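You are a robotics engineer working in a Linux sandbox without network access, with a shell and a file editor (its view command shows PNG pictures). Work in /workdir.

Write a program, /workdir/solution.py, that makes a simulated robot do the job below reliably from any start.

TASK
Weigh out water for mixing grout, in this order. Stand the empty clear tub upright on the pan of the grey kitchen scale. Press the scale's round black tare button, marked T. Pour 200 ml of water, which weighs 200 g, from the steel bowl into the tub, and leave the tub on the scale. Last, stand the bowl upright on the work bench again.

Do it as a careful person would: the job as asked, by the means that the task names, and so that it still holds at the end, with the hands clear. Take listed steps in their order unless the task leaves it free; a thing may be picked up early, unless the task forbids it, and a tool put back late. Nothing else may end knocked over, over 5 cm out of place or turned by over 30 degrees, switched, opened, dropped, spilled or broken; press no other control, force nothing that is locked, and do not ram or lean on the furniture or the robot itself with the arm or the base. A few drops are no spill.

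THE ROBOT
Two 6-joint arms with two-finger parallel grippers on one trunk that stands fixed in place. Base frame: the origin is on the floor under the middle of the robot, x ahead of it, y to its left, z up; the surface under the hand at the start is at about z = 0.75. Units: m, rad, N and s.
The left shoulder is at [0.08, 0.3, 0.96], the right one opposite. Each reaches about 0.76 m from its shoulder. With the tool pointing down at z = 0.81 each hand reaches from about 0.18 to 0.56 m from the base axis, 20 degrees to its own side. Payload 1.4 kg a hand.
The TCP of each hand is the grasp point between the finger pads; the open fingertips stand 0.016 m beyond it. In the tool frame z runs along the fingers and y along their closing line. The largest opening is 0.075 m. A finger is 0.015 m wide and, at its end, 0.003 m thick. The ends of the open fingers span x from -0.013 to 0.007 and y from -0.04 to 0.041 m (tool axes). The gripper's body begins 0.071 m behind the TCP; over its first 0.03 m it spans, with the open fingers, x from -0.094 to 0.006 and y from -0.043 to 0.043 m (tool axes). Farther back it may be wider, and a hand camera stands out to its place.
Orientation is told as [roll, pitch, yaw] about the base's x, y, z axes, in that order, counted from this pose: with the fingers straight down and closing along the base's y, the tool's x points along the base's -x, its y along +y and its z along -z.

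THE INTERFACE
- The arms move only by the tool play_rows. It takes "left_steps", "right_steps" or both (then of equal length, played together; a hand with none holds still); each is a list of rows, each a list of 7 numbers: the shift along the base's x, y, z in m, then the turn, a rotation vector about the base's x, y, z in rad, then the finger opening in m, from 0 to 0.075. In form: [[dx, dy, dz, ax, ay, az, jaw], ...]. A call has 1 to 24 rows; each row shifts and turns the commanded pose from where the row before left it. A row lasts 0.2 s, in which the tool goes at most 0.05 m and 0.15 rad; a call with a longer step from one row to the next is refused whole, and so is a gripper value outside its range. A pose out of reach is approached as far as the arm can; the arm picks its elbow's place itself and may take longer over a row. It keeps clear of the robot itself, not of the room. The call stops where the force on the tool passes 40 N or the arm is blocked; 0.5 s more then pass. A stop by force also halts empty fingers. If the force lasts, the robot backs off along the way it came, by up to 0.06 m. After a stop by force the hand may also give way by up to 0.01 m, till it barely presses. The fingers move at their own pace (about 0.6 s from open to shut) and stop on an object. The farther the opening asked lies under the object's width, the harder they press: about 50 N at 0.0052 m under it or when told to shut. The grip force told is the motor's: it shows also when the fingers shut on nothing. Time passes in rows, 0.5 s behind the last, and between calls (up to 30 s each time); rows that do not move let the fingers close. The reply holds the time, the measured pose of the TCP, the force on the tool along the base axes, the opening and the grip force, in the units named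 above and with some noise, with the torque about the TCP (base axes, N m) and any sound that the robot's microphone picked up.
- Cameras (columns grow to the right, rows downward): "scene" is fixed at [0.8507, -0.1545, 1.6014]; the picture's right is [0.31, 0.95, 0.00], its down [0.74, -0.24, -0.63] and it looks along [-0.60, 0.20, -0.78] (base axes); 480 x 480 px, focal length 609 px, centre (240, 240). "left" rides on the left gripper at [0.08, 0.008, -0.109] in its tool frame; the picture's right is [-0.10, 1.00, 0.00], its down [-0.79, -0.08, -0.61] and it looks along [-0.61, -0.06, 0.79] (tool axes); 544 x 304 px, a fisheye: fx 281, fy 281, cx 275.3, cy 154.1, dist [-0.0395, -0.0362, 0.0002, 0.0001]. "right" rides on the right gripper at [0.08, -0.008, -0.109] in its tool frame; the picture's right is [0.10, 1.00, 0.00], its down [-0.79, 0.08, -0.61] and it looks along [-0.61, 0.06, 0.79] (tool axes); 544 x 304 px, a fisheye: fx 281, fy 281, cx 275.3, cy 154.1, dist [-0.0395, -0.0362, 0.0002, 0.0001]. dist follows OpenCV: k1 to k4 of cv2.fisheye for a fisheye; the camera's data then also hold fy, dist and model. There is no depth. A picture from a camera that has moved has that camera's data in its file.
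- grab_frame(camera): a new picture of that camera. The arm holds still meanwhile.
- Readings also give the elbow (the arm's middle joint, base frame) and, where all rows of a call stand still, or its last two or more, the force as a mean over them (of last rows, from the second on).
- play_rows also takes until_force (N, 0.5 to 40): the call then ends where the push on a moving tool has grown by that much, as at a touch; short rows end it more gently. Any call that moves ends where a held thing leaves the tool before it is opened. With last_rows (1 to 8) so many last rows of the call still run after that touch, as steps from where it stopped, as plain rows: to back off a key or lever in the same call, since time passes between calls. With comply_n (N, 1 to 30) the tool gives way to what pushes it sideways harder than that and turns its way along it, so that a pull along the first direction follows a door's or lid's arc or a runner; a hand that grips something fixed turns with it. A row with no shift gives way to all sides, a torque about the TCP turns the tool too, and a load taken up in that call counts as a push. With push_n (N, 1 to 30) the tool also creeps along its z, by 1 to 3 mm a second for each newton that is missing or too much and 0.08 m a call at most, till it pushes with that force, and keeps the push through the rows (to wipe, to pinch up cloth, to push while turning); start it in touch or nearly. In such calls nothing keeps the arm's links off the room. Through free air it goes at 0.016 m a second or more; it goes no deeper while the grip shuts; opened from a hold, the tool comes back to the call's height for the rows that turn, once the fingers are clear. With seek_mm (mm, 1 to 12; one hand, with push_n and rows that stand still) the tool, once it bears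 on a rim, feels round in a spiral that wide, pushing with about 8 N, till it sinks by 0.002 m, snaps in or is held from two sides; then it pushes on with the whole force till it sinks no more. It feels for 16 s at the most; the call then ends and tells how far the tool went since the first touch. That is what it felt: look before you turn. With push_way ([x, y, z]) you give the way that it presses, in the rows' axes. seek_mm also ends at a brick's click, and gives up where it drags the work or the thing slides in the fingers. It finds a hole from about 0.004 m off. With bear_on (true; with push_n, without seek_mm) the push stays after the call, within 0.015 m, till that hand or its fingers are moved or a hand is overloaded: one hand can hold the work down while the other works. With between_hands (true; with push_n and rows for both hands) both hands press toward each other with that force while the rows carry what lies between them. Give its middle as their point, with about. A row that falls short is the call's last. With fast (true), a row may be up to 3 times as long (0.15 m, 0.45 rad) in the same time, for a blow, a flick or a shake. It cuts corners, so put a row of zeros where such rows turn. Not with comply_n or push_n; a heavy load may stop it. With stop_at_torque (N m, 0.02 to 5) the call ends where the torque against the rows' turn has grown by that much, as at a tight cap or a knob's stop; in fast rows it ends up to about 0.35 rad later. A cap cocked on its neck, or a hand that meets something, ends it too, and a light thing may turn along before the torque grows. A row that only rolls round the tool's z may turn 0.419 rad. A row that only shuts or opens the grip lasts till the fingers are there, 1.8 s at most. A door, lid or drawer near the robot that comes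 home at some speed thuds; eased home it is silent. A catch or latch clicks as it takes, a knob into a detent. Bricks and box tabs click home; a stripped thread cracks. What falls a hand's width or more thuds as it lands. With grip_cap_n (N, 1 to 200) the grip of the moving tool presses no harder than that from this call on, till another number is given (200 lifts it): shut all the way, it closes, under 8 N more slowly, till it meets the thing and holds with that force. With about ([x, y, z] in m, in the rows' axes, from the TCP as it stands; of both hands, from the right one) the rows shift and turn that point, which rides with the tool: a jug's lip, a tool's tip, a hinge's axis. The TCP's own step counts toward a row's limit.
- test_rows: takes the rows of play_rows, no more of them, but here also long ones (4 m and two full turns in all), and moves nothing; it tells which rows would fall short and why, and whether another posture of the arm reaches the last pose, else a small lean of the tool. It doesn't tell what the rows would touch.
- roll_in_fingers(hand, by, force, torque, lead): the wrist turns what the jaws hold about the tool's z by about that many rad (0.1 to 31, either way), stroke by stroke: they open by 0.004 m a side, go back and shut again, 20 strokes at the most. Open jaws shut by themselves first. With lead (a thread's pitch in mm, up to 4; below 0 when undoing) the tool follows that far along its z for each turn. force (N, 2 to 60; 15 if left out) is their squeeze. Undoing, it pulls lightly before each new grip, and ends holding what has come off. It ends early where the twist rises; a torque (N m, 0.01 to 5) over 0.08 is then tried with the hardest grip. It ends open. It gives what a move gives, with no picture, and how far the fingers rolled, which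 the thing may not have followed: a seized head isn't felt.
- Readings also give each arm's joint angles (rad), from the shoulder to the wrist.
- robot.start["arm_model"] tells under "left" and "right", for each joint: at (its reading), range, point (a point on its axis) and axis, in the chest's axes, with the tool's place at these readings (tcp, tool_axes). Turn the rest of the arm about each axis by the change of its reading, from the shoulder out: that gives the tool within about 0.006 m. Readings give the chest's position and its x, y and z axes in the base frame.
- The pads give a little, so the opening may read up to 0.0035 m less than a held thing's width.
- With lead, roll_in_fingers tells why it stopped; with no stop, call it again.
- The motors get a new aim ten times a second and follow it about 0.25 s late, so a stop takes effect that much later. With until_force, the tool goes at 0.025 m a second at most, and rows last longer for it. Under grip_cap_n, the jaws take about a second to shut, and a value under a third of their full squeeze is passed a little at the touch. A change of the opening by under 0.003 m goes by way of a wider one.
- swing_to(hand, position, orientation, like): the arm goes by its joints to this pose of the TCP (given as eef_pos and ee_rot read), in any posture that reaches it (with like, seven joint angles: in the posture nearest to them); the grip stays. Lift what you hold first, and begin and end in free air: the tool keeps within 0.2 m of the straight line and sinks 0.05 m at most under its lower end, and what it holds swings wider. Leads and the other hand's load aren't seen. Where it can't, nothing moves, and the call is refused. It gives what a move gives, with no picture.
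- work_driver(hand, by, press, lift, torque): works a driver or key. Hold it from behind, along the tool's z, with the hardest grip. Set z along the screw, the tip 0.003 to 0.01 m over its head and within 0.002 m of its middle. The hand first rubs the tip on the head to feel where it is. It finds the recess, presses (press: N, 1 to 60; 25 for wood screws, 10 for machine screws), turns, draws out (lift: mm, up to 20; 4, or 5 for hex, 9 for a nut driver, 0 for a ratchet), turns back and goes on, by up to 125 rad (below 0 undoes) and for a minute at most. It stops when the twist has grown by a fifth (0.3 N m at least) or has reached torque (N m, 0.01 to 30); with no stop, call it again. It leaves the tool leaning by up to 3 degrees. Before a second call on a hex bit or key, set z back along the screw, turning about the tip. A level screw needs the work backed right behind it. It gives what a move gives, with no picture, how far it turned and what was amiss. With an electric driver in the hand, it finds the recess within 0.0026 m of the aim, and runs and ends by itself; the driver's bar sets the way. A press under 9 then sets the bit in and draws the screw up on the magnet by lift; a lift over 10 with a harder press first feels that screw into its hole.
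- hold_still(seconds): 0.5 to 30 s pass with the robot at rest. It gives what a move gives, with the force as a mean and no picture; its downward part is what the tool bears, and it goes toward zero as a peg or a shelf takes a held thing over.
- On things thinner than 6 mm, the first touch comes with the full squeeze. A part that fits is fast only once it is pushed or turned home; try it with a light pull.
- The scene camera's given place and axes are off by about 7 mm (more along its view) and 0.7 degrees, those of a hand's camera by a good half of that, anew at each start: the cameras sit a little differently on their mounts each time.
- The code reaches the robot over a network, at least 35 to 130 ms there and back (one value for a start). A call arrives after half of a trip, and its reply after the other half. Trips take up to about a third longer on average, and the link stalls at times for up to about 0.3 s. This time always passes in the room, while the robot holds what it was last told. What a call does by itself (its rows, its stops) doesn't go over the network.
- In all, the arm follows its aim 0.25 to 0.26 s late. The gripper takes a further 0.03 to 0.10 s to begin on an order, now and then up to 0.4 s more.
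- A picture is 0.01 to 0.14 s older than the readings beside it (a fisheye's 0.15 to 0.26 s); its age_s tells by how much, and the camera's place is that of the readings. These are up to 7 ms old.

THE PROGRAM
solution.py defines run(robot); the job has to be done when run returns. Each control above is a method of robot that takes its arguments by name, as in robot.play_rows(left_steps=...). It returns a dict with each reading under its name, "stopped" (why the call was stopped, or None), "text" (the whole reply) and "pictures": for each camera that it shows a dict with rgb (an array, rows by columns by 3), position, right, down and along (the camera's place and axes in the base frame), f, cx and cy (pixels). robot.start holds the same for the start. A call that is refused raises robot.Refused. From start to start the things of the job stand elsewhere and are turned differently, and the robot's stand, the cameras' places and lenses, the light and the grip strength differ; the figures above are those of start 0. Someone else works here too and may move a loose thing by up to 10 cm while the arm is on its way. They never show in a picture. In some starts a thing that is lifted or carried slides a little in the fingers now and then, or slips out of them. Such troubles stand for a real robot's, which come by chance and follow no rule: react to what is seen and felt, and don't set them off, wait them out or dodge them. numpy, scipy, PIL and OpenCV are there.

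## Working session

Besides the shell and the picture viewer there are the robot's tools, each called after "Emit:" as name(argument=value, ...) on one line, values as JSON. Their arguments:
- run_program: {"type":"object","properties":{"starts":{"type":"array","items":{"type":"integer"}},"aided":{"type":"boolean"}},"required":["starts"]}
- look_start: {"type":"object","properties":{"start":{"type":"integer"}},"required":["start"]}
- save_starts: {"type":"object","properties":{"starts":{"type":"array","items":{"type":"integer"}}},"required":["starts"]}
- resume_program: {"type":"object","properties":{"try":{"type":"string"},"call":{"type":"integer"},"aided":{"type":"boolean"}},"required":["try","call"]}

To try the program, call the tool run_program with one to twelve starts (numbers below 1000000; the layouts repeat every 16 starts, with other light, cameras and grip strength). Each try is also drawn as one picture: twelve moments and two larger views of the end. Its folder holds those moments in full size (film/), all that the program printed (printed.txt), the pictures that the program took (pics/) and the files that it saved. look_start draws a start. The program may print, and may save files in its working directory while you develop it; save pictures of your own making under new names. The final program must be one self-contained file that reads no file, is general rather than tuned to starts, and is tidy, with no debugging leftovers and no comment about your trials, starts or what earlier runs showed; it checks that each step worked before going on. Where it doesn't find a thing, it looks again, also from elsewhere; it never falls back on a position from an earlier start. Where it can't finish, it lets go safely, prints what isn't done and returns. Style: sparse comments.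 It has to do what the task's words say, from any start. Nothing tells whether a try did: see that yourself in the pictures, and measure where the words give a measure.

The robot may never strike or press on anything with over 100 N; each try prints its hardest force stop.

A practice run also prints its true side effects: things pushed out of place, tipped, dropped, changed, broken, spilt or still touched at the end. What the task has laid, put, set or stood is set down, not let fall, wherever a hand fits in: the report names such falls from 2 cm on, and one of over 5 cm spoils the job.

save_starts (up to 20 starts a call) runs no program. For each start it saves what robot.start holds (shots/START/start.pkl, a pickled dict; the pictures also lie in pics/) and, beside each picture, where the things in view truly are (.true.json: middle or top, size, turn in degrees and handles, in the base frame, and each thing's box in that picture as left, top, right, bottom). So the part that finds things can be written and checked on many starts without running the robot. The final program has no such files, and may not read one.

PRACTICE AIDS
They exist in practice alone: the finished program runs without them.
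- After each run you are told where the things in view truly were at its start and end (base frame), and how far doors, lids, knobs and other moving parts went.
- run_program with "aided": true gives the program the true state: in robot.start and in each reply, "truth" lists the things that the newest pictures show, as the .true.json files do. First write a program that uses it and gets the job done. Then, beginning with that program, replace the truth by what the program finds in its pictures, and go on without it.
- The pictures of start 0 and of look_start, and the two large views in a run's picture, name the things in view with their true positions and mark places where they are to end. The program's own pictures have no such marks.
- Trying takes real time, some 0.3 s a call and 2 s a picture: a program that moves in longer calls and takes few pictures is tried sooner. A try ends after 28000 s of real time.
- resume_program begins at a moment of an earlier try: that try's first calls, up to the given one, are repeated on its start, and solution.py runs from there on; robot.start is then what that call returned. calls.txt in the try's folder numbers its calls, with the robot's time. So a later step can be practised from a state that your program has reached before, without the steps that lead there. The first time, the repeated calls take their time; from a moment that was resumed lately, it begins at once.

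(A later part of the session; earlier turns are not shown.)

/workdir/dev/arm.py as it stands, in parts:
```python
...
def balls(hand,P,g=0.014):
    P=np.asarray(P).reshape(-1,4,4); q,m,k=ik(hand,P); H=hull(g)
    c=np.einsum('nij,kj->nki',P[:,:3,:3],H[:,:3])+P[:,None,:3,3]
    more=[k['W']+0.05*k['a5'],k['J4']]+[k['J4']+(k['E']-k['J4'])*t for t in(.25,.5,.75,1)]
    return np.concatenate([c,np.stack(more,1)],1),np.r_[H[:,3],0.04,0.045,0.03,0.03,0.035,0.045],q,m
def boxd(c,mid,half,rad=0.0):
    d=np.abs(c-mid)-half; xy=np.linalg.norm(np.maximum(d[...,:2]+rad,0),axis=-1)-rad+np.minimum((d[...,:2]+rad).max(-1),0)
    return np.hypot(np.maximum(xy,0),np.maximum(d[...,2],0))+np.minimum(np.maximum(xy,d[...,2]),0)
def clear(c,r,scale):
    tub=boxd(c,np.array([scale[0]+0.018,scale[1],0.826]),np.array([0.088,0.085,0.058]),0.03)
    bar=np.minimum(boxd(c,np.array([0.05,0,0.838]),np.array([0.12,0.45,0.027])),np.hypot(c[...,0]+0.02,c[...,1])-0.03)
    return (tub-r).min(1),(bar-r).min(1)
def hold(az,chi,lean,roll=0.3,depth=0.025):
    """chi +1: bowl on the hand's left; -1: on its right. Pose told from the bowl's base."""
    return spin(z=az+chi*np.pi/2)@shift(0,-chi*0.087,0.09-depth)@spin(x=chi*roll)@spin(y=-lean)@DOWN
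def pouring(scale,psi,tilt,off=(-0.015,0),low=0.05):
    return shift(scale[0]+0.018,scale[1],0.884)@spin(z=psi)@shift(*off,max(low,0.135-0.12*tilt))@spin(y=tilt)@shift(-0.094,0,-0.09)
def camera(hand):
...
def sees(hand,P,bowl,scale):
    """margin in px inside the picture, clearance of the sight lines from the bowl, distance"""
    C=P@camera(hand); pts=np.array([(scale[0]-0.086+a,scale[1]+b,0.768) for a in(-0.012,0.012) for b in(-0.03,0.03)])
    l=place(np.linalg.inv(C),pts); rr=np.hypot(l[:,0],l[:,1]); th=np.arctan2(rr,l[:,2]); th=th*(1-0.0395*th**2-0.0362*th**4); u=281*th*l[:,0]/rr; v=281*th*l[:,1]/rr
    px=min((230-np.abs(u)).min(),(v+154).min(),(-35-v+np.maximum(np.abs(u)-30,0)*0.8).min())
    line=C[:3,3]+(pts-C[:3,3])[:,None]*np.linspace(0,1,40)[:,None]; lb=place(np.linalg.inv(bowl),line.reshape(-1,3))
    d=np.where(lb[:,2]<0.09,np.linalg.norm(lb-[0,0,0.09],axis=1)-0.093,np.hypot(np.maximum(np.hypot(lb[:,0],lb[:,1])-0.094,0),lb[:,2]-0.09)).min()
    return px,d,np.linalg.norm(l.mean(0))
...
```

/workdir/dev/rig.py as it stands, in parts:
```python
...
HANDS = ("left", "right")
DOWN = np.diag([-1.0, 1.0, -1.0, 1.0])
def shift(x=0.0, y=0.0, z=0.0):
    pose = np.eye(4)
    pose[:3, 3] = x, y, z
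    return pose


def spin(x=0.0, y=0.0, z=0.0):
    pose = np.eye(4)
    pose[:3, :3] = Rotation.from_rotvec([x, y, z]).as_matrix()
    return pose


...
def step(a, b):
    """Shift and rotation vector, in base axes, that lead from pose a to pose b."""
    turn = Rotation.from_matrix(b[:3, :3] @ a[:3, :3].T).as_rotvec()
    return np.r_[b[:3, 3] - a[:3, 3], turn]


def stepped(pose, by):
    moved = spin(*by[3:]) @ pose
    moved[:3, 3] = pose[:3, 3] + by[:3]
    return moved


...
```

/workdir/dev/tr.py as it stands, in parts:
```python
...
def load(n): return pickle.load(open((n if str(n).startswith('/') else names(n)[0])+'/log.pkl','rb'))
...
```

```bash
cd /workdir/dev; cat > t22.py <<'E'
from arm import *
import pickle
R=np.radians
SC=[(0.42,-0.02),(0.42,-0.07),(0.52,-0.02),(0.47,-0.07)]
TILT=(0,0.3,0.55,0.7,0.85,0.95)
LEAN=(0.3,0.45,0.6,0.75,0.9)
pour={}
for psi in range(-45,91,15):
  for side in (-0.015,0.0,0.015):
    B=[(s,t,pouring(s,R(psi),t,(-0.015,side))) for s in SC for t in TILT]
    for hand in HANDS:
      for az in range(-180,180,15):
        if abs((az-psi+180)%360-180)<60: continue
        for chi in(1,-1):
          for lean in LEAN:
            H=hold(R(az-psi),chi,lean); P=np.array([b@H for s,t,b in B]); c,r,q,m=balls(hand,P)
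            if m.min()<0.05: continue
            cl=np.array([clear(c[i*6:i*6+6],r,s) for i,s in enumerate(SC)]); tub,bar=cl[:,0].min(),cl[:,1].min()
            if tub<0.02 or bar<0.01: continue
            v=np.array([sees(hand,p,b,s) for p,(s,t,b) in zip(P[:6],B) if 0.5<t<0.9])
            pour[psi,side,hand,az,chi,lean]=(m.min(),tub,bar,v[:,0].min(),v[:,1].min(),v[:,2].max())
pickle.dump(pour,open('/tmp/pour.pkl','wb'))
for psi in range(-45,91,15):
    for hand in HANDS:
        for chi in(1,-1):
            o={}
            for k,v in pour.items():
                if k[:3]==(psi,0.0,hand) and k[4]==chi and v[0]>0.12: o.setdefault(k[3],[]).append('%d%s'%(k[5]*100,'*' if v[3]>8 and v[4]>0.008 else ''))
            if o: print(psi,hand[0],chi,' '.join('%d:%s'%(a,','.join(l)) for a,l in o.items()))
E
time python3 t22.py
```

```text
-45 r 1 -135:30,45,60 -120:30,45*,60*,75,90 -105:30*,45*,60*,75,90
-45 r -1 -180:30,45,60,75,90 -165:30,45,60 120:90 135:75,90 150:60,75,90 165:45,60,75,90
-30 r 1 -120:90 -105:60*,75,90 -90:60,75,90
-30 r -1 -180:60,75,90 135:90 150:75,90 165:60,75,90
-15 r 1 -90:90 -75:90
-15 r -1 -180:90 150:90 165:90
15 l 1 -180:90 -165:90
15 l -1 75:90 90:90
30 l 1 -180:60,75,90 -165:60,75,90 -150:75,90 -135:90 165:60,75
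30 l -1 90:60,75,90 105:60*,75,90
45 l 1 -180:30,45,60,75,90 -165:45,60,75,90 -150:60,75,90 -135:75,90 150:30,45 165:30,45,60,75
45 l -1 105:30*,45*,60*,75,90 120:30,45*,60*,75,90 135:30
60 l 1 -180:45,60,75,90 -165:60,75,90 -150:75,90 -135:90 135:30 150:30,45 165:30,45,60,75
60 l -1 120:30*,45*,60*,75,90 135:30
75 l 1 -180:60,75 -165:75,90 -150:75,90 165:45
75 r 1 -105:90 -90:90
75 r -1 135:90* 150:90*
90 l 1 -165:75 -150:90
90 r 1 -120:75,90 -105:60,75,90 -90:75,90 -75:90
90 r -1 -180:90 150:60,75,90* 165:60,75,90
real	0m9.627s
user	0m9.737s
sys	0m0.092s
```

```bash
cd /workdir/dev; sed -i 's/^TILT=.*/TILT=(0,0.3,0.55,0.65,0.75,0.82)/; s/^LEAN=.*/LEAN=(0.45,0.6,0.75,0.9,1.05,1.2)/; s/(-0.015,side)))/(-0.02,side),0.04))/; s/range(-45,91,15)/range(-60,106,15)/' t22.py; sed -i 's/max(low,0.135-0.12\*tilt)/max(low,0.12-0.1*tilt)/' arm.py; python3 t22.py
```

```text
-60 l 1 -165:105,120 -150:105,120 -135:105,120 -120:105,120
-60 l -1 60:120 75:105,120 90:105,120 105:120
-60 r 1 -135:45,60* -120:45*,60*,75*,90,105
-60 r -1 -180:45,60,75,90 -165:45,60,75 -150:45 105:105,120 120:90,105,120 135:60,75,90,105,120 150:45,60,75,90,105,120 165:45,60,75,90,105
-45 l 1 -165:120 -150:105,120 -135:105,120 -120:120
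-45 l -1 60:120 75:105,120 90:120
-45 r 1 -135:45 -120:45,60*,75,90,105 -105:45*,60*,75,90,105,120
-45 r -1 -180:45,60,75,90,105 -165:45,60,75 -150:45 105:105,120 120:75,90,105,120 135:60,75,90,105,120 150:45,60,75,90,105,120 165:45,60,75,90,105,120
-30 l 1 -165:120 -150:105,120 -135:120 -120:120
-30 l -1 45:120 60:120 75:105,120 90:120
-30 r 1 -120:45,60,75,90,105 -105:45*,60*,75,90,105,120 -90:45*,60*,75,90,105,120
-30 r -1 -180:45,60,75,90,105,120 -165:60,75 105:120 120:90,105,120 135:75,90,105,120 150:60,75,90,105,120 165:60,75,90,105,120
-15 l 1 -180:120 -165:105,120 -150:105,120 -135:120
-15 l -1 45:105,120 60:105,120 75:105,120 90:105,120
-15 r 1 -105:75,90,105,120 -90:75,90,105,120 -75:75,90,105,120
-15 r -1 -180:75,90,105,120 105:120 120:105,120 135:90,105,120 150:75,90,105,120 165:75,90,105,120
0 l 1 -180:90,105,120 -165:90,105,120 -150:90,105,120 -135:105,120 -120:120
0 l -1 60:90,105,120 75:90,105,120 90:90,105,120 105:105,120
0 r 1 -105:105,120 -90:90,105,120 -75:90,105,120 -60:90,105,120
0 r -1 -180:105,120 120:120 135:105,120 150:90,105,120 165:90,105,120
15 l 1 -180:75,90,105,120 -165:75,90,105,120 -150:90,105,120 -135:90,105,120 -120:120 165:90
15 l -1 75:75,90,105,120 90:75,90,105,120 105:75,90,105,120
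15 r 1 -105:120 -90:105,120 -75:105,120 -60:105,120 -45:105,120
15 r -1 -180:120 120:120 135:105,120 150:105,120 165:105,120
30 l 1 -180:45,60,75,90,105,120 -165:60,75,90,105,120 -150:75,90,105,120 -135:90,105,120 -120:105,120 165:45,60,75,90,105
30 l -1 90:45*,60*,75,90,105,120 105:45*,60*,75,90,105,120 120:45,60,75,90
30 r 1 -105:120 -90:105,120 -75:105,120 -60:120 -45:120
30 r -1 105:120 120:120 135:105,120 150:105,120 165:120
45 l 1 -180:45,60,75,90,105 -165:45,60,75,90,105,120 -150:60,75,90,105,120 -135:75,90,105,120 -120:105,120 150:45,60 165:45,60,75,90
45 l -1 105:45*,60*,75,90,105,120 120:45,60*,75,90
45 r 1 -105:105,120 -90:105,120 -75:105,120 -60:120 -45:120
45 r -1 105:105,120 120:105,120 135:105,120 150:105,120 165:120
60 l 1 -180:45,60,75,90 -165:60,75,90,105,120 -150:75,90,105,120 -135:90,105,120 -120:105,120 150:45 165:45,60,75
60 l -1 120:45*,60*,75*,90,105
60 r 1 -120:120 -105:90,105,120 -90:90,105,120 -75:105,120 -60:105,120
60 r -1 120:90*,105,120 135:90*,105,120 150:90,105,120 165:105,120
75 l 1 -180:60,75 -165:60,75,90,105 -150:75,90,105,120 -135:90,105,120 -120:120 165:45
75 r 1 -120:90,105 -105:75,90,105,120 -90:75,90,105,120 -75:90,105,120 -60:105,120 -45:120
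75 r -1 -180:105,120 135:75*,90*,105*,120 150:75,90*,105*,120 165:75,90,105,120
90 l 1 -165:75 -150:90,105 -135:105,120 -120:120
90 r 1 -120:45,60,75,90,105,120* -105:60,75,90,105,120 -90:60,75,90,105,120 -75:75,90,105,120 -60:90,105,120 -45:120
90 r -1 -180:45,60,75,90,105,120 150:45,60,75,90*,105*,120* 165:45,60,75,90,105*,120*
105 l 1 -135:105
105 r 1 -135:45,60 -120:45,60,75,90,105 -105:45,60,75,90,105,120 -90:45,60,75,90,105,120 -75:60,75,90,105,120 -60:75,90,105,120 -45:105,120
105 r -1 -180:45,60,75,90,105,120* -165:45,60,75 165:45,60,75,90,105*,120*
```

```bash
cd /workdir/dev; cat > t23.py <<'E'
from arm import *
R=np.radians
SC=[(0.42,-0.02),(0.42,-0.07),(0.47,-0.02),(0.47,-0.07),(0.52,-0.02),(0.52,-0.07)]
TILT=(0,0.3,0.55,0.65,0.75,0.82)
def hold2(az,chi,lean,roll=0.3,depth=0.025):
    return spin(z=az+chi*np.pi/2)@shift(0.04*max(lean-0.45,0),-chi*0.085,0.09-depth)@spin(x=chi*roll)@spin(y=-lean)@DOWN
if __name__=='__main__':
  print('pour: joint margin per scale place')
  for psi in (-45,-30,-15):
    for hand,chi,rels,leans in(('left',-1,(75,90,105),(0.75,0.9)),('right',1,(-60,-75,-90),(0.5,0.65))):
        for rel in rels:
            for lean in leans:
                o=[]
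                for s in SC:
                    B=[pouring(s,R(psi),t,(-0.02,0.0),0.04) for t in TILT]; P=np.array([b@hold2(R(rel),chi,lean) for b in B]); c,r,q,m=balls(hand,P); tub,bar=clear(c,r,s); o.append('%5.2f'%m.min())
                v=np.array([sees(hand,p,b,s) for p,b in zip(P,B)])[2:]
                print(psi,hand[0],rel,lean,*o,'tub %.3f'%tub.min(),*(['px',np.round(v[:,0]),'clr',np.round(v[:,1]*1000),'d %.2f'%v[:,2].max()] if hand=='right' else []))
  for lean in (0.75,0.9):
    print('pick-up, lean',lean,'best min(margin/10,tub-0.01,bar) mm and azimuth; columns rel x -0.13..-0.03')
    for s in SC:
        print(s)
        for ry in (-0.21,-0.23,-0.25,-0.27,-0.29,-0.31,-0.33):
            o=[]
            for rx in (-0.13,-0.11,-0.09,-0.07,-0.05,-0.03):
                best=(-1,0)
                for az in range(40,125,10):
                    G=shift(s[0]+rx,s[1]+ry,0.75)@hold2(R(az),-1,lean); P=np.array([shift(z=z)@G for z in(0,0.03,0.06,0.1,0.165)]); c,r,q,m=balls('left',P,0.04); tub,bar=clear(c,r,s)
                    best=max(best,(min(m.min()/10,tub.min()-0.01,bar.min()),az))
                o.append('%3d@%-3d'%(best[0]*1000,best[1]) if best[0]>0 else '   -   ')
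            print('  ',ry,*o)
E
python3 t23.py
```

```text
pour: joint margin per scale place
-45 l 75 0.75 -0.76 -0.90 -1.17 -1.31 -1.60 -1.73 tub 0.052
-45 l 75 0.9 -0.39 -0.51 -0.80 -0.92 -1.23 -1.34 tub 0.048
-45 l 90 0.75 -0.49 -0.64 -0.87 -1.02 -1.28 -1.42 tub 0.072
-45 l 90 0.9 -0.01 -0.25 -0.49 -0.62 -0.88 -1.01 tub 0.069
-45 l 105 0.75 -0.18 -0.46 -0.63 -0.81 -1.01 -1.17 tub 0.091
-45 l 105 0.9  0.13  0.02 -0.24 -0.41 -0.60 -0.76 tub 0.088
-45 r -60 0.5  0.78  0.82  0.79  0.78  0.72  0.66 tub 0.038 px [31. 47. 63. 59.] clr [34. 33. 32. 31.] d 0.30
-45 r -60 0.65  0.85  0.93  0.91  0.91  0.85  0.82 tub 0.035 px [ 5. 21. 37. 48.] clr [36. 34. 33. 32.] d 0.29
-45 r -75 0.5  0.61  0.68  0.66  0.65  0.58  0.55 tub 0.059 px [45. 44. 28. 17.] clr [22. 20. 18. 17.] d 0.32
-45 r -75 0.65  0.55  0.66  0.67  0.71  0.65  0.64 tub 0.054 px [17. 33. 48. 42.] clr [25. 23. 20. 19.] d 0.31
-45 r -90 0.5  0.20  0.30  0.34  0.44  0.38  0.38 tub 0.078 px [ 26.   9.  -8. -19.] clr [11.  7.  4.  2.] d 0.34
-45 r -90 0.65  0.11  0.21  0.26  0.37  0.38  0.40 tub 0.074 px [25. 35. 18.  7.] clr [14. 11.  7.  5.] d 0.33
-30 l 75 0.75 -0.20 -0.42 -0.71 -0.83 -1.14 -1.25 tub 0.051
-30 l 75 0.9  0.13  0.08 -0.30 -0.41 -0.72 -0.82 tub 0.048
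-30 l 90 0.75 -0.05 -0.17 -0.50 -0.64 -0.89 -1.03 tub 0.071
-30 l 90 0.9  0.21  0.16 -0.00 -0.24 -0.49 -0.62 tub 0.068
-30 l 105 0.75 -0.01 -0.12 -0.38 -0.55 -0.74 -0.91 tub 0.089
-30 l 105 0.9  0.21  0.13  0.07 -0.12 -0.36 -0.53 tub 0.085
-30 r -60 0.5  0.65  0.56  0.52  0.44  0.35  0.29 tub 0.038 px [26. 42. 56. 49.] clr [26. 25. 24. 23.] d 0.30
-30 r -60 0.65  0.81  0.73  0.71  0.64  0.57  0.52 tub 0.035 px [-1. 14. 29. 39.] clr [29. 28. 26. 25.] d 0.29
-30 r -75 0.5  0.55  0.49  0.45  0.40  0.30  0.27 tub 0.057 px [36. 51. 36. 26.] clr [16. 13. 11. 10.] d 0.32
-30 r -75 0.65  0.65  0.60  0.57  0.54  0.46  0.43 tub 0.052 px [ 7. 22. 37. 46.] clr [19. 16. 14. 12.] d 0.31
-30 r -90 0.5  0.41  0.37  0.32  0.29  0.18  0.17 tub 0.078 px [36. 20.  6. -3.] clr [ 5.  1. -2. -4.] d 0.34
-30 r -90 0.65  0.45  0.43  0.38  0.37  0.27  0.28 tub 0.073 px [12. 26. 33. 24.] clr [10.  6.  2. -1.] d 0.33
-15 l 75 0.75  0.14  0.12 -0.13 -0.33 -0.64 -0.74 tub 0.049
-15 l 75 0.9  0.38  0.38  0.22  0.18 -0.21 -0.31 tub 0.046
-15 l 90 0.75  0.15  0.10 -0.04 -0.27 -0.51 -0.65 tub 0.069
-15 l 90 0.9  0.35  0.31  0.23  0.16 -0.06 -0.27 tub 0.065
-15 l 105 0.75  0.08  0.00 -0.08 -0.34 -0.51 -0.68 tub 0.085
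-15 l 105 0.9  0.24  0.17  0.14  0.03 -0.09 -0.37 tub 0.081
-15 r -60 0.5  0.31  0.24  0.14  0.08 -0.30 -0.23 tub 0.037 px [30. 44. 40. 31.] clr [18. 17. 16. 15.] d 0.31
-15 r -60 0.65  0.53  0.45  0.39  0.33  0.19  0.14 tub 0.035 px [ 1. 16. 30. 40.] clr [22. 20. 18. 18.] d 0.30
-15 r -75 0.5  0.30  0.25  0.16  0.12 -0.08 -0.08 tub 0.053 px [34. 48. 37. 28.] clr [8. 5. 3. 1.] d 0.33
-15 r -75 0.65  0.46  0.41  0.35  0.32  0.19  0.17 tub 0.049 px [ 5. 20. 34. 43.] clr [12.  9.  6.  5.] d 0.32
-15 r -90 0.5  0.23  0.19  0.11  0.09 -0.09 -0.07 tub 0.075 px [35. 35. 21. 12.] clr [ -2.  -6. -10. -12.] d 0.35
-15 r -90 0.65  0.33  0.31  0.24  0.24  0.09  0.11 tub 0.070 px [ 6. 20. 33. 40.] clr [ 4. -1. -5. -8.] d 0.34
pick-up, lean 0.75 best min(margin/10,tub-0.01,bar) mm and azimuth; columns rel x -0.13..-0.03
(0.42, -0.02)
   -0.21    -       -       -      1@120    -       -   
   -0.23   4@50     -       -      4@110    -       -   
   -0.25  20@50   15@60    7@60    5@70    0@70     -   
   -0.27  37@60   32@60   25@70   24@70   19@70   19@80 
   -0.29  41@60   42@60   41@70   25@80     -       -   
   -0.31  23@60   16@70     -       -       -       -   
   -0.33    -       -       -       -       -       -   
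(0.42, -0.07)
   -0.21    -       -       -       -       -       -   
   -0.23   4@50     -       -       -       -       -   
   -0.25  18@60   15@60    5@70     -       -       -   
   -0.27   0@70     -       -       -       -       -   
   -0.29    -       -       -       -       -       -   
   -0.31    -       -       -       -       -       -   
   -0.33    -       -       -       -       -       -   
(0.47, -0.02)
   -0.21  14@100  24@110  19@110    -       -       -   
   -0.23  14@100  24@110  22@110   4@110    -       -   
   -0.25  20@50   19@100   7@60    5@70     -       -   
   -0.27  37@60   28@70   25@70     -       -       -   
   -0.29  35@80    6@80     -       -       -       -   
   -0.31    -       -       -       -       -       -   
   -0.33    -       -       -       -       -       -   
(0.47, -0.07)
   -0.21  14@100  12@100    -       -       -       -   
   -0.23   7@90     -       -       -       -       -   
   -0.25    -       -       -       -       -       -   
   -0.27    -       -       -       -       -       -   
   -0.29    -       -       -       -       -       -   
   -0.31    -       -       -       -       -       -   
   -0.33    -       -       -       -       -       -   
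(0.52, -0.02)
   -0.21  42@110  39@110  19@110    -       -       -   
   -0.23  32@100  13@100    -       -       -       -   
   -0.25  32@100   9@70    0@90     -       -       -   
   -0.27  24@80     -       -       -       -       -   
   -0.29    -       -       -       -       -       -   
   -0.31    -       -       -       -       -       -   
   -0.33    -       -       -       -       -       -   
(0.52, -0.07)
   -0.21   6@90     -       -       -       -       -   
   -0.23    -       -       -       -       -       -   
   -0.25    -       -       -       -       -       -   
   -0.27    -       -       -       -       -       -   
   -0.29    -       -       -       -       -       -   
   -0.31    -       -       -       -       -       -   
   -0.33    -       -       -       -       -       -   
pick-up, lean 0.9 best min(margin/10,tub-0.01,bar) mm and azimuth; columns rel x -0.13..-0.03
(0.42, -0.02)
   -0.21    -       -      0@110   2@110    -       -   
   -0.23   3@50    0@90    3@100   9@110    -       -   
   -0.25  19@50   13@40   13@40    4@100   4@50     -   
   -0.27  38@50   29@50   26@60   21@50   20@50   19@60 
   -0.29  53@50   48@60   45@60   39@70   39@70   33@80 
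   -0.31  53@50   55@60   49@70   34@70     -       -   
   -0.33  39@60   28@70     -       -       -       -   
(0.42, -0.07)
   -0.21    -       -       -       -       -       -   
   -0.23   3@50    0@90    3@100    -       -       -   
   -0.25  19@50   13@40    8@60    4@70    3@70     -   
   -0.27  38@50   29@60   24@70     -       -       -   
   -0.29  19@70     -       -       -       -       -   
   -0.31    -       -       -       -       -       -   
   -0.33    -       -       -       -       -       -   
(0.47, -0.02)
   -0.21  19@100  30@110  21@110   2@110    -       -   
   -0.23  19@100  30@110  28@110   9@110    -       -   
   -0.25  23@90   28@100  13@100   4@100   3@70     -   
   -0.27  38@50   32@100  26@60   20@70   20@70    4@80 
   -0.29  54@60   48@70   42@70   21@80     -       -   
   -0.31  42@70   23@70     -       -       -       -   
   -0.33    -       -       -       -       -       -   
(0.47, -0.07)
   -0.21  19@100  17@100    -       -       -       -   
   -0.23  16@90    0@90     -       -       -       -   
   -0.25  23@90   12@60    4@70     -       -       -   
   -0.27  22@70     -       -       -       -       -   
   -0.29    -       -       -       -       -       -   
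   -0.31    -       -       -       -       -       -   
   -0.33    -       -       -       -       -       -   
(0.52, -0.02)
   -0.21  47@110  40@110  21@110   2@110    -       -   
   -0.23  40@100  24@110   3@100    -       -       -   
   -0.25  46@100  28@100  13@100   4@70     -       -   
   -0.27  37@60   29@70   22@80     -       -       -   
   -0.29  33@80     -       -       -       -       -   
   -0.31    -       -       -       -       -       -   
   -0.33    -       -       -       -       -       -   
(0.52, -0.07)
   -0.21  35@100  17@100    -       -       -       -   
   -0.23  16@90    0@90     -       -       -       -   
   -0.25    -       -       -       -       -       -   
   -0.27    -       -       -       -       -       -   
   -0.29    -       -       -       -       -       -   
   -0.31    -       -       -       -       -       -   
   -0.33    -       -       -       -       -       -   
```

```bash
cd /workdir/dev; cat > t24.py <<'E'
from t23 import *
from scipy.optimize import differential_evolution
from scipy.spatial.distance import cdist
TILT=(0,0.3,0.52,0.65,0.8)
def evalu(v,s,kind,full=False):
    rx,ry,yaw0,psi,aL,aR,lL,lR,side=v
    chiL=kind[0]; HL=hold2(aL,chiL,lL); HR=hold2(-aR,1,lR)
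    B0=shift(s[0]+rx,s[1]+ry,0.75)@spin(z=yaw0); Bp=[pouring(s,psi,t,(-0.02,side),0.04) for t in TILT]
    top=shift(z=0.165)@B0; mid=stepped(top,step(top,Bp[0])/2)
    B=np.array([B0,shift(z=0.04)@B0,shift(z=0.09)@B0,top,mid]+Bp)
    cl,r,q,ml=balls('left',B@HL); cr,r,q,mr=balls('right',B@HR)
    co,_,_,_=balls('left',B[:3]@HL,0.036)
    tub=min(clear(cl,r,s)[0].min(),clear(cr,r,s)[0].min(),clear(co,r,s)[0].min()); bar=min(clear(cl,r,s)[1].min(),clear(cr,r,s)[1].min())
    mut=min((cdist(a,b)-r[:,None]-r).min() for a,b in zip(cl[[0,5,9]],cr[[0,5,9]]))
    btub=boxd(np.array([[B0[0,3],B0[1,3],0.85]]),np.array([s[0]+0.018,s[1],0.826]),np.array([0.088,0.085,0.058]),0.03)[0]-0.094
    h,H=('left',HL) if kind[1]=='l' else ('right',HR)
    vis=np.array([sees(h,b@H,b,s) for b in Bp[2:]])
    m=dict(jl=ml.min()/8,jr=mr.min()/8,tub=tub-0.005,bar=bar+0.003,mut=mut-0.01,btub=btub,px=vis[:,0].min()/1000+0.005,los=vis[:,1].min()+0.005)
    return m if full else -min(m.values())-0.05*np.mean(np.minimum(list(m.values()),0.04))
if __name__=='__main__':
  for name,kind,bd in(('A',(-1,'l'),[(0.2,1.3),(0.9,1.8),(1.3,3.0)]),('B',(-1,'r'),[(-1.2,0.1),(1.0,2.8),(0.9,1.8)]),('C',(1,'r'),[(-1.0,0.6),(2.2,3.9),(0.9,1.8)])):
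    for s in SC:
        bounds=[(-0.115,-0.02),(-0.33,-0.18),(-1.5,1.5)]+bd+[(0.2,0.92),(0.2,0.92),(-0.02,0.02)]
        o=differential_evolution(evalu,bounds,args=(s,kind),maxiter=70,popsize=9,seed=1,polish=False,tol=0)
        v=o.x; print(name,s,'rel',np.round(v[:2],3),'yaw0,psi,aL,aR',np.round(np.degrees(v[2:6])),'lean',np.round(v[6:8],2),'side %.3f'%v[8],{k:round(x*1000) for k,x in evalu(v,s,kind,True).items()},flush=True)
E
time python3 t24.py
```

```text
A (0.42, -0.02) rel [-0.114 -0.264] yaw0,psi,aL,aR [17. 33. 58. 91.] lean [0.47 0.91] side -0.001 {'jl': 32, 'jr': 32, 'tub': 30, 'bar': 31, 'mut': 111, 'btub': 98, 'px': 31, 'los': 32}
A (0.42, -0.07) rel [-0.093 -0.245] yaw0,psi,aL,aR [ -1.  63.  65. 167.] lean [0.74 0.63] side 0.007 {'jl': 16, 'jr': 13, 'tub': 13, 'bar': 13, 'mut': 16, 'btub': 73, 'px': 13, 'los': 38}
A (0.47, -0.02) rel [-0.099 -0.2  ] yaw0,psi,aL,aR [ 57.  21.  59. 104.] lean [0.45 0.92] side -0.020 {'jl': 33, 'jr': 31, 'tub': 32, 'bar': 32, 'mut': 114, 'btub': 33, 'px': 32, 'los': 31}
A (0.47, -0.07) rel [-0.109 -0.193] yaw0,psi,aL,aR [ 39.  60.  68. 137.] lean [0.65 0.85] side 0.014 {'jl': 29, 'jr': 32, 'tub': 29, 'bar': 29, 'mut': 74, 'btub': 30, 'px': 30, 'los': 31}
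A (0.52, -0.02) rel [-0.112 -0.202] yaw0,psi,aL,aR [ 48.  62.  64. 147.] lean [0.54 0.92] side 0.008 {'jl': 40, 'jr': 39, 'tub': 37, 'bar': 71, 'mut': 76, 'btub': 39, 'px': 38, 'los': 37}
A (0.52, -0.07) rel [-0.114 -0.182] yaw0,psi,aL,aR [ 35.  54.  68. 148.] lean [0.64 0.89] side 0.012 {'jl': 31, 'jr': 31, 'tub': 23, 'bar': 77, 'mut': 55, 'btub': 23, 'px': 24, 'los': 30}
B (0.42, -0.02) rel [-0.026 -0.291] yaw0,psi,aL,aR [-66. -62. 142.  70.] lean [0.91 0.54] side 0.019 {'jl': 41, 'jr': 44, 'tub': 40, 'bar': 50, 'mut': 75, 'btub': 112, 'px': 41, 'los': 41}
B (0.42, -0.07) rel [-0.099 -0.271] yaw0,psi,aL,aR [-21. -27.  91.  60.] lean [0.92 0.43] side 0.020 {'jl': 33, 'jr': 45, 'tub': 33, 'bar': 38, 'mut': 113, 'btub': 100, 'px': 35, 'los': 33}
B (0.47, -0.02) rel [-0.065 -0.283] yaw0,psi,aL,aR [-71. -63. 149.  70.] lean [0.92 0.55] side 0.019 {'jl': 41, 'jr': 44, 'tub': 40, 'bar': 63, 'mut': 58, 'btub': 105, 'px': 40, 'los': 41}
B (0.47, -0.07) rel [-0.106 -0.192] yaw0,psi,aL,aR [ 17. -18.  89.  63.] lean [0.92 0.5 ] side 0.019 {'jl': 26, 'jr': 26, 'tub': 29, 'bar': 41, 'mut': 115, 'btub': 28, 'px': 26, 'los': 26}
B (0.52, -0.02) rel [-0.102 -0.241] yaw0,psi,aL,aR [ 15. -13.  89.  64.] lean [0.92 0.61] side -0.010 {'jl': 14, 'jr': 14, 'tub': 33, 'bar': 97, 'mut': 114, 'btub': 72, 'px': 14, 'los': 14}
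B (0.52, -0.07) rel [-0.114 -0.234] yaw0,psi,aL,aR [ -0. -10.  88.  78.] lean [0.92 0.63] side 0.017 {'jl': 10, 'jr': 9, 'tub': 9, 'bar': 106, 'mut': 110, 'btub': 70, 'px': 9, 'los': 10}
C (0.42, -0.02) rel [-0.032 -0.224] yaw0,psi,aL,aR [-26. -24. 213.  59.] lean [0.92 0.44] side 0.020 {'jl': 32, 'jr': 57, 'tub': 32, 'bar': 70, 'mut': 32, 'btub': 45, 'px': 33, 'los': 32}
C (0.42, -0.07) rel [-0.06  -0.218] yaw0,psi,aL,aR [-22. -24. 213.  59.] lean [0.92 0.45] side 0.020 {'jl': 32, 'jr': 47, 'tub': 32, 'bar': 41, 'mut': 32, 'btub': 40, 'px': 32, 'los': 32}
C (0.47, -0.02) rel [-0.114 -0.218] yaw0,psi,aL,aR [-26. -19. 218.  54.] lean [0.92 0.49] side 0.000 {'jl': 27, 'jr': 28, 'tub': 27, 'bar': 37, 'mut': 30, 'btub': 54, 'px': 27, 'los': 27}
C (0.47, -0.07) rel [-0.098 -0.236] yaw0,psi,aL,aR [-30. -16. 207.  64.] lean [0.92 0.52] side 0.019 {'jl': 24, 'jr': 24, 'tub': 35, 'bar': 58, 'mut': 30, 'btub': 66, 'px': 24, 'los': 24}
C (0.52, -0.02) rel [-0.104 -0.229] yaw0,psi,aL,aR [-35. -11. 205.  69.] lean [0.92 0.62] side -0.002 {'jl': 11, 'jr': 11, 'tub': 38, 'bar': 87, 'mut': 21, 'btub': 61, 'px': 12, 'los': 11}
C (0.52, -0.07) rel [-0.074 -0.193] yaw0,psi,aL,aR [ -5.  -8. 195.  79.] lean [0.92 0.65] side 0.018 {'jl': 8, 'jr': 7, 'tub': 47, 'bar': 123, 'mut': 20, 'btub': 18, 'px': 7, 'los': 8}
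real	9m9.349s
user	9m8.969s
sys	0m0.225s
```

```bash
cd /workdir/dev; cat > t25.py <<'E'
from t23 import *
import pickle
TILT=(0,0.3,0.52,0.65,0.8)
PSI=np.arange(20,81,5); AL=np.arange(55,81,5); AR=np.arange(80,166,5); LL=np.arange(0.3,0.81,0.1); LR=np.array([0.65,0.7,0.8,0.9])
RX=np.arange(-0.115,-0.03,0.01); RY=np.arange(-0.31,-0.179,0.01); AZ=np.arange(50,131,5); AZR=np.arange(-160,-29,5)
PL=np.zeros((6,len(PSI),len(AL),len(LL))); PR=np.zeros((6,len(PSI),len(AR),len(LR)))
KL=np.zeros((6,len(RX),len(RY),len(AZ),len(LL))); KR=np.zeros((6,len(RX),len(RY),len(AZR),len(LR)))
def marg(hand,P,s,g=0.014):
    c,r,q,m=balls(hand,P,g); tub,bar=clear(c,r,s); return np.minimum(np.minimum(m/8,tub-0.005),bar+0.003).reshape(P.shape[:-2])
for k,s in enumerate(SC):
    B=np.array([[pouring(s,R(p),t,(-0.02,0),0.04) for t in TILT] for p in PSI])
    HL=np.array([[hold2(R(a),-1,l) for l in LL] for a in AL]); HR=np.array([[hold2(-R(a),1,l) for l in LR] for a in AR])
    P=B[:,None,None]@HL[None,:,:,None]; PL[k]=marg('left',P,s).min(-1)
    if k==0:
        V=np.zeros(PL.shape[1:])
        for i in np.ndindex(V.shape):
            v=np.array([sees('left',P[i][t],B[i[0],t],s) for t in(2,3,4)]); V[i]=min(v[:,0].min()/1000+0.01,v[:,1].min()+0.01)
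    PL[k]=np.minimum(PL[k],V); PR[k]=marg('right',B[:,None,None]@HR[None,:,:,None],s).min(-1)
    HL=np.array([[hold2(R(a),-1,l) for l in LL] for a in AZ]); HR=np.array([[hold2(R(a),1,l) for l in LR] for a in AZR])
    for i,rx in enumerate(RX):
        for j,ry in enumerate(RY):
            B0=np.array([shift(s[0]+rx,s[1]+ry,0.75+z) for z in(0,0.04,0.09,0.165)])
            bt=boxd(np.array([[s[0]+rx,s[1]+ry,0.85]]),np.array([s[0]+0.018,s[1],0.826]),np.array([0.088,0.085,0.058]),0.03)[0]-0.094
            KL[k,i,j]=np.minimum(marg('left',B0@HL[:,:,None],s,0.036).min(-1),bt); KR[k,i,j]=marg('right',B0@HR[:,:,None],s,0.036).min(-1)
pickle.dump((PSI,AL,AR,LL,LR,RX,RY,AZ,AZR,PL,PR,KL,KR),open('/tmp/t25.pkl','wb'))
E
time python3 t25.py; cat > t26.py <<'E'
import pickle,numpy as np
PSI,AL,AR,LL,LR,RX,RY,AZ,AZR,PL,PR,KL,KR=pickle.load(open('/tmp/t25.pkl','rb'))
def pick(D,il,ir):
    idx=(AZ-D-AZR[0])//5; ok=(idx>=0)&(idx<len(AZR)); return np.minimum(KL[...,ok,il],KR[...,idx[ok],ir]),AZ[ok]
for ir in range(len(LR)):
  out=[]
  for il in range(len(LL)):
    for D in range(150,231,5):
        K,az=pick(D,il,ir); kk=K.reshape(6,-1).max(1)
        for ia,a in enumerate(AL):
            if D-a in AR:
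                P=np.minimum(PL[:,:,ia,il],PR[:,:,list(AR).index(D-a),ir]); ip=P[:5].min(0).argmax()
                out.append((min(P[:5,ip].min(),kk[:5].min()),LL[il],D,a,PSI[ip],np.round(P[:,ip]*1000),np.round(kk*1000),[(round(RX[i],3),round(RY[j],2),az[z]) for i,j,z in(np.unravel_index(K[k].argmax(),K[k].shape) for k in range(6))]))
  out.sort(key=lambda o:-o[0]); print('lR',LR[ir])
  for o in out[:3]: print('  %.0f lL %.1f D %d aL %d psi %d'%(o[0]*1000,*o[1:5]),'pour',o[5],'pick',o[6],[tuple(map(float,t)) for t in o[7]])
E
python3 t26.py
```

```text
lR 0.65
  -15 lL 0.3 D 220 aL 55 psi 80 pour [ 23.  18.  23. -15. -14. -43.] pick [ 19.   9.  31.  20.  27. -20.] [(-0.075, -0.21, 125.0), (-0.085, -0.18, 120.0), (-0.105, -0.2, 120.0), (-0.115, -0.18, 110.0), (-0.115, -0.19, 115.0), (-0.115, -0.18, 110.0)]
  -22 lL 0.4 D 220 aL 55 psi 80 pour [ 24.   9.  27. -22. -14. -46.] pick [ 17.   5.  31.  21.  30. -12.] [(-0.065, -0.2, 125.0), (-0.085, -0.19, 115.0), (-0.105, -0.21, 115.0), (-0.115, -0.18, 110.0), (-0.115, -0.19, 115.0), (-0.115, -0.18, 105.0)]
  -22 lL 0.3 D 225 aL 60 psi 75 pour [ 13.  13.  13.  -8. -22. -34.] pick [ 19.   6.  31.  17.  27. -20.] [(-0.075, -0.21, 125.0), (-0.075, -0.18, 120.0), (-0.105, -0.2, 120.0), (-0.115, -0.18, 110.0), (-0.115, -0.19, 115.0), (-0.115, -0.18, 110.0)]
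lR 0.7
  7 lL 0.3 D 220 aL 55 psi 75 pour [ 23.  23.  23.  10.   7. -30.] pick [ 19.   9.  31.  20.  27. -20.] [(-0.075, -0.21, 125.0), (-0.085, -0.18, 120.0), (-0.105, -0.2, 120.0), (-0.115, -0.18, 110.0), (-0.115, -0.19, 115.0), (-0.115, -0.18, 110.0)]
  3 lL 0.4 D 220 aL 55 psi 75 pour [ 28.  26.  28.   3.   7. -30.] pick [ 17.   5.  31.  22.  30. -12.] [(-0.065, -0.2, 125.0), (-0.085, -0.19, 115.0), (-0.105, -0.21, 115.0), (-0.115, -0.18, 110.0), (-0.115, -0.19, 115.0), (-0.115, -0.18, 105.0)]
  -4 lL 0.3 D 225 aL 60 psi 70 pour [ 20.  20.  20.  20.  -4. -21.] pick [ 19.   6.  31.  18.  27. -20.] [(-0.075, -0.21, 125.0), (-0.085, -0.18, 120.0), (-0.105, -0.2, 120.0), (-0.115, -0.18, 110.0), (-0.115, -0.19, 115.0), (-0.115, -0.18, 110.0)]
lR 0.8
  11 lL 0.3 D 210 aL 55 psi 70 pour [ 23.  23.  23.  23.  19. -19.] pick [ 19.  11.  32.  20.  27. -20.] [(-0.075, -0.21, 125.0), (-0.095, -0.18, 120.0), (-0.115, -0.21, 115.0), (-0.115, -0.18, 110.0), (-0.115, -0.19, 115.0), (-0.115, -0.18, 110.0)]
  11 lL 0.3 D 215 aL 55 psi 70 pour [ 23.  23.  23.  23.  23. -19.] pick [ 19.  11.  31.  20.  27. -20.] [(-0.075, -0.21, 125.0), (-0.095, -0.18, 120.0), (-0.105, -0.2, 120.0), (-0.115, -0.18, 110.0), (-0.115, -0.19, 115.0), (-0.115, -0.18, 110.0)]
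  11 lL 0.3 D 215 aL 60 psi 70 pour [ 20.  20.  20.  20.  19. -21.] pick [ 19.  11.  31.  20.  27. -20.] [(-0.075, -0.21, 125.0), (-0.095, -0.18, 120.0), (-0.105, -0.2, 120.0), (-0.115, -0.18, 110.0), (-0.115, -0.19, 115.0), (-0.115, -0.18, 110.0)]
lR 0.9
  12 lL 0.3 D 195 aL 55 psi 60 pour [23. 23. 23. 23. 18.  0.] pick [ 19.  12.  32.  20.  27. -20.] [(-0.075, -0.21, 125.0), (-0.095, -0.19, 115.0), (-0.115, -0.21, 115.0), (-0.115, -0.18, 110.0), (-0.115, -0.19, 115.0), (-0.115, -0.18, 110.0)]
  12 lL 0.3 D 200 aL 55 psi 60 pour [23. 23. 23. 23. 23.  0.] pick [ 19.  12.  32.  20.  27. -20.] [(-0.075, -0.21, 125.0), (-0.095, -0.19, 115.0), (-0.115, -0.21, 115.0), (-0.115, -0.18, 110.0), (-0.115, -0.19, 115.0), (-0.115, -0.18, 110.0)]
  12 lL 0.3 D 200 aL 60 psi 60 pour [28. 28. 28. 28. 18. 13.] pick [ 19.  12.  32.  20.  27. -20.] [(-0.075, -0.21, 125.0), (-0.095, -0.19, 115.0), (-0.115, -0.21, 115.0), (-0.115, -0.18, 110.0), (-0.115, -0.19, 115.0), (-0.115, -0.18, 110.0)]
real	0m25.297s
user	0m24.999s
sys	0m0.375s
```

```bash
cd /workdir/dev; cat > t27.py <<'E'
from t23 import *
import pickle
from scipy.spatial.distance import cdist
TILT=(0,0.3,0.52,0.65,0.8)
PSI=np.arange(-50,16,5); AL=np.arange(160,236,5); AR=np.arange(50,86,5); LL=np.array([0.65,0.8,0.9,1.0]); LR=np.array([0.3,0.4,0.5,0.6,0.7])
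RX=np.arange(-0.115,-0.02,0.01); RY=np.arange(-0.33,-0.179,0.01); AZ=np.arange(130,216,5); AZR=np.arange(-140,-29,5)
OFF=(-0.025,0.01)
PL=np.zeros((6,len(PSI),len(AL),len(LL))); PR=np.zeros((6,len(PSI),len(AR),len(LR)))
KL=np.zeros((6,len(RX),len(RY),len(AZ),len(LL))); KR=np.zeros((6,len(RX),len(RY),len(AZR),len(LR)))
def marg(hand,P,s,g=0.014):
    c,r,q,m=balls(hand,P,g); tub,bar=clear(c,r,s); return np.minimum(np.minimum(m/8,tub-0.005),bar+0.003).reshape(P.shape[:-2])
for k,s in enumerate(SC):
    B=np.array([[pouring(s,R(p),t,OFF,0.04) for t in TILT] for p in PSI])
    HL=np.array([[hold2(R(a),1,l) for l in LL] for a in AL]); HR=np.array([[hold2(-R(a),1,l) for l in LR] for a in AR])
    PL[k]=marg('left',B[:,None,None]@HL[None,:,:,None],s).min(-1); P=B[:,None,None]@HR[None,:,:,None]
    if k==0:
        V=np.zeros(PR.shape[1:])
        for i in np.ndindex(V.shape):
            v=np.array([sees('right',P[i][t],B[i[0],t],s) for t in(2,3,4)]); V[i]=min(v[:,0].min()/1000+0.01,v[:,1].min()+0.01)
    PR[k]=np.minimum(marg('right',P,s).min(-1),V)
    HL=np.array([[hold2(R(a),1,l) for l in LL] for a in AZ]); HR=np.array([[hold2(R(a),1,l) for l in LR] for a in AZR])
    for i,rx in enumerate(RX):
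        for j,ry in enumerate(RY):
            B0=np.array([shift(s[0]+rx,s[1]+ry,0.75+z) for z in(0,0.04,0.09,0.165)])
            bt=boxd(np.array([[s[0]+rx,s[1]+ry,0.85]]),np.array([s[0]+0.018,s[1],0.826]),np.array([0.088,0.085,0.058]),0.03)[0]-0.094
            KL[k,i,j]=np.minimum(marg('left',B0@HL[:,:,None],s,0.045).min(-1),bt); KR[k,i,j]=marg('right',B0@HR[:,:,None],s,0.045).min(-1)
MU={}
for D in range(80,136,5):
    for il,l in enumerate(LL):
        for ir,lr in enumerate(LR):
            B0=shift(0.38,-0.26,0.75); cl,r,_,_=balls('left',B0@hold2(R(175),1,l),0.03); cr,r,_,_=balls('right',B0@hold2(R(175+D),1,lr)); MU[D,il,ir]=(cdist(cl[0],cr[0])-r[:,None]-r).min()
pickle.dump((PSI,AL,AR,LL,LR,RX,RY,AZ,AZR,PL,PR,KL,KR,MU),open('/tmp/t27.pkl','wb'))
E
time python3 t27.py; cat > t28.py <<'E'
import pickle,numpy as np
PSI,AL,AR,LL,LR,RX,RY,AZ,AZR,PL,PR,KL,KR,MU=pickle.load(open('/tmp/t27.pkl','rb'))
def pick(D,il,ir):
    idx=(AZ+D-360-AZR[0])//5; ok=(idx>=0)&(idx<len(AZR)); return np.minimum(KL[...,ok,il],KR[...,idx[ok],ir]),AZ[ok]
if __name__=='__main__':
 for il in range(1,len(LL)):
  for D in (90,100,110):
    out=[]
    for ir in range(len(LR)):
        K,az=pick(D,il,ir); kk=K.reshape(6,-1).max(1)
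        for ia,a in enumerate(AR):
            if 360-D-a in AL:
                P=np.minimum(PR[:,:,ia,ir],PL[:,:,list(AL).index(360-D-a),il]); ip=P[:5].min(0).argmax()
                out.append((min(P[:5,ip].min(),kk[:5].min()),LR[ir],D,a,PSI[ip],MU[D,il,ir]*1000,np.round(P[:,ip]*1000),np.round(kk*1000),[(round(RX[i],3),round(RY[j],2),az[z]) for i,j,z in(np.unravel_index(K[k].argmax(),K[k].shape) for k in range(6))]))
    out.sort(key=lambda o:-o[0])
    for o in out[:1]: print('lL',LL[il],'  %.0f lR %.1f D %d aR %d psi %d mut %.0f'%(o[0]*1000,*o[1:6]),'pour',o[6],'pick',o[7],[tuple(map(float,t)) for t in o[8]])
E
python3 t28.py
```

```text
lL 0.8   -0 lR 0.7 D 90 aR 85 psi 0 mut 25 pour [  2.   2.   2.   2.  -0. -10.] pick [59. 38. 64. 47. 71. 48.] [(-0.035, -0.24, 185.0), (-0.055, -0.22, 175.0), (-0.075, -0.24, 175.0), (-0.095, -0.22, 170.0), (-0.115, -0.24, 175.0), (-0.115, -0.21, 155.0)]
lL 0.8   -1 lR 0.7 D 100 aR 80 psi 0 mut 40 pour [ 6.  6.  6.  6. -1. -8.] pick [59. 38. 65. 48. 74. 48.] [(-0.035, -0.24, 185.0), (-0.055, -0.22, 175.0), (-0.075, -0.25, 170.0), (-0.095, -0.22, 165.0), (-0.115, -0.24, 170.0), (-0.115, -0.21, 155.0)]
lL 0.8   -6 lR 0.7 D 110 aR 75 psi 0 mut 54 pour [  7.   7.   7.   7.  -6. -10.] pick [59. 38. 65. 48. 74. 48.] [(-0.035, -0.24, 185.0), (-0.055, -0.22, 175.0), (-0.075, -0.25, 170.0), (-0.095, -0.22, 165.0), (-0.115, -0.24, 170.0), (-0.115, -0.21, 155.0)]
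lL 0.9   8 lR 0.7 D 90 aR 80 psi -5 mut 29 pour [8. 8. 8. 8. 8. 8.] pick [63. 46. 73. 57. 77. 57.] [(-0.025, -0.25, 185.0), (-0.045, -0.23, 180.0), (-0.065, -0.25, 180.0), (-0.085, -0.23, 170.0), (-0.105, -0.25, 175.0), (-0.115, -0.22, 165.0)]
lL 0.9   8 lR 0.7 D 100 aR 75 psi -5 mut 43 pour [8. 8. 8. 8. 8. 8.] pick [63. 46. 73. 57. 82. 57.] [(-0.025, -0.25, 185.0), (-0.045, -0.23, 180.0), (-0.065, -0.25, 180.0), (-0.085, -0.23, 170.0), (-0.105, -0.25, 170.0), (-0.115, -0.22, 160.0)]
lL 0.9   3 lR 0.7 D 110 aR 70 psi -5 mut 57 pour [6. 6. 6. 6. 3. 6.] pick [63. 46. 73. 57. 82. 57.] [(-0.025, -0.25, 185.0), (-0.045, -0.23, 180.0), (-0.065, -0.25, 180.0), (-0.085, -0.23, 170.0), (-0.105, -0.25, 170.0), (-0.115, -0.22, 160.0)]
lL 1.0   20 lR 0.6 D 90 aR 70 psi -15 mut 36 pour [21. 21. 21. 21. 20. 17.] pick [71. 51. 79. 59. 86. 66.] [(-0.025, -0.25, 195.0), (-0.035, -0.23, 185.0), (-0.055, -0.26, 180.0), (-0.075, -0.24, 175.0), (-0.105, -0.26, 175.0), (-0.115, -0.23, 165.0)]
lL 1.0   16 lR 0.6 D 100 aR 60 psi -15 mut 50 pour [18. 18. 18. 18. 16. 12.] pick [70. 51. 79. 60. 86. 66.] [(-0.025, -0.26, 190.0), (-0.035, -0.23, 185.0), (-0.055, -0.26, 180.0), (-0.085, -0.25, 165.0), (-0.105, -0.26, 175.0), (-0.115, -0.23, 165.0)]
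lL 1.0   11 lR 0.6 D 110 aR 55 psi -15 mut 63 pour [14. 14. 14. 14. 11.  7.] pick [67. 51. 77. 60. 85. 66.] [(-0.025, -0.27, 180.0), (-0.035, -0.23, 185.0), (-0.065, -0.27, 175.0), (-0.085, -0.25, 165.0), (-0.105, -0.26, 170.0), (-0.115, -0.23, 165.0)]
real	0m24.015s
user	0m23.958s
sys	0m0.232s
```

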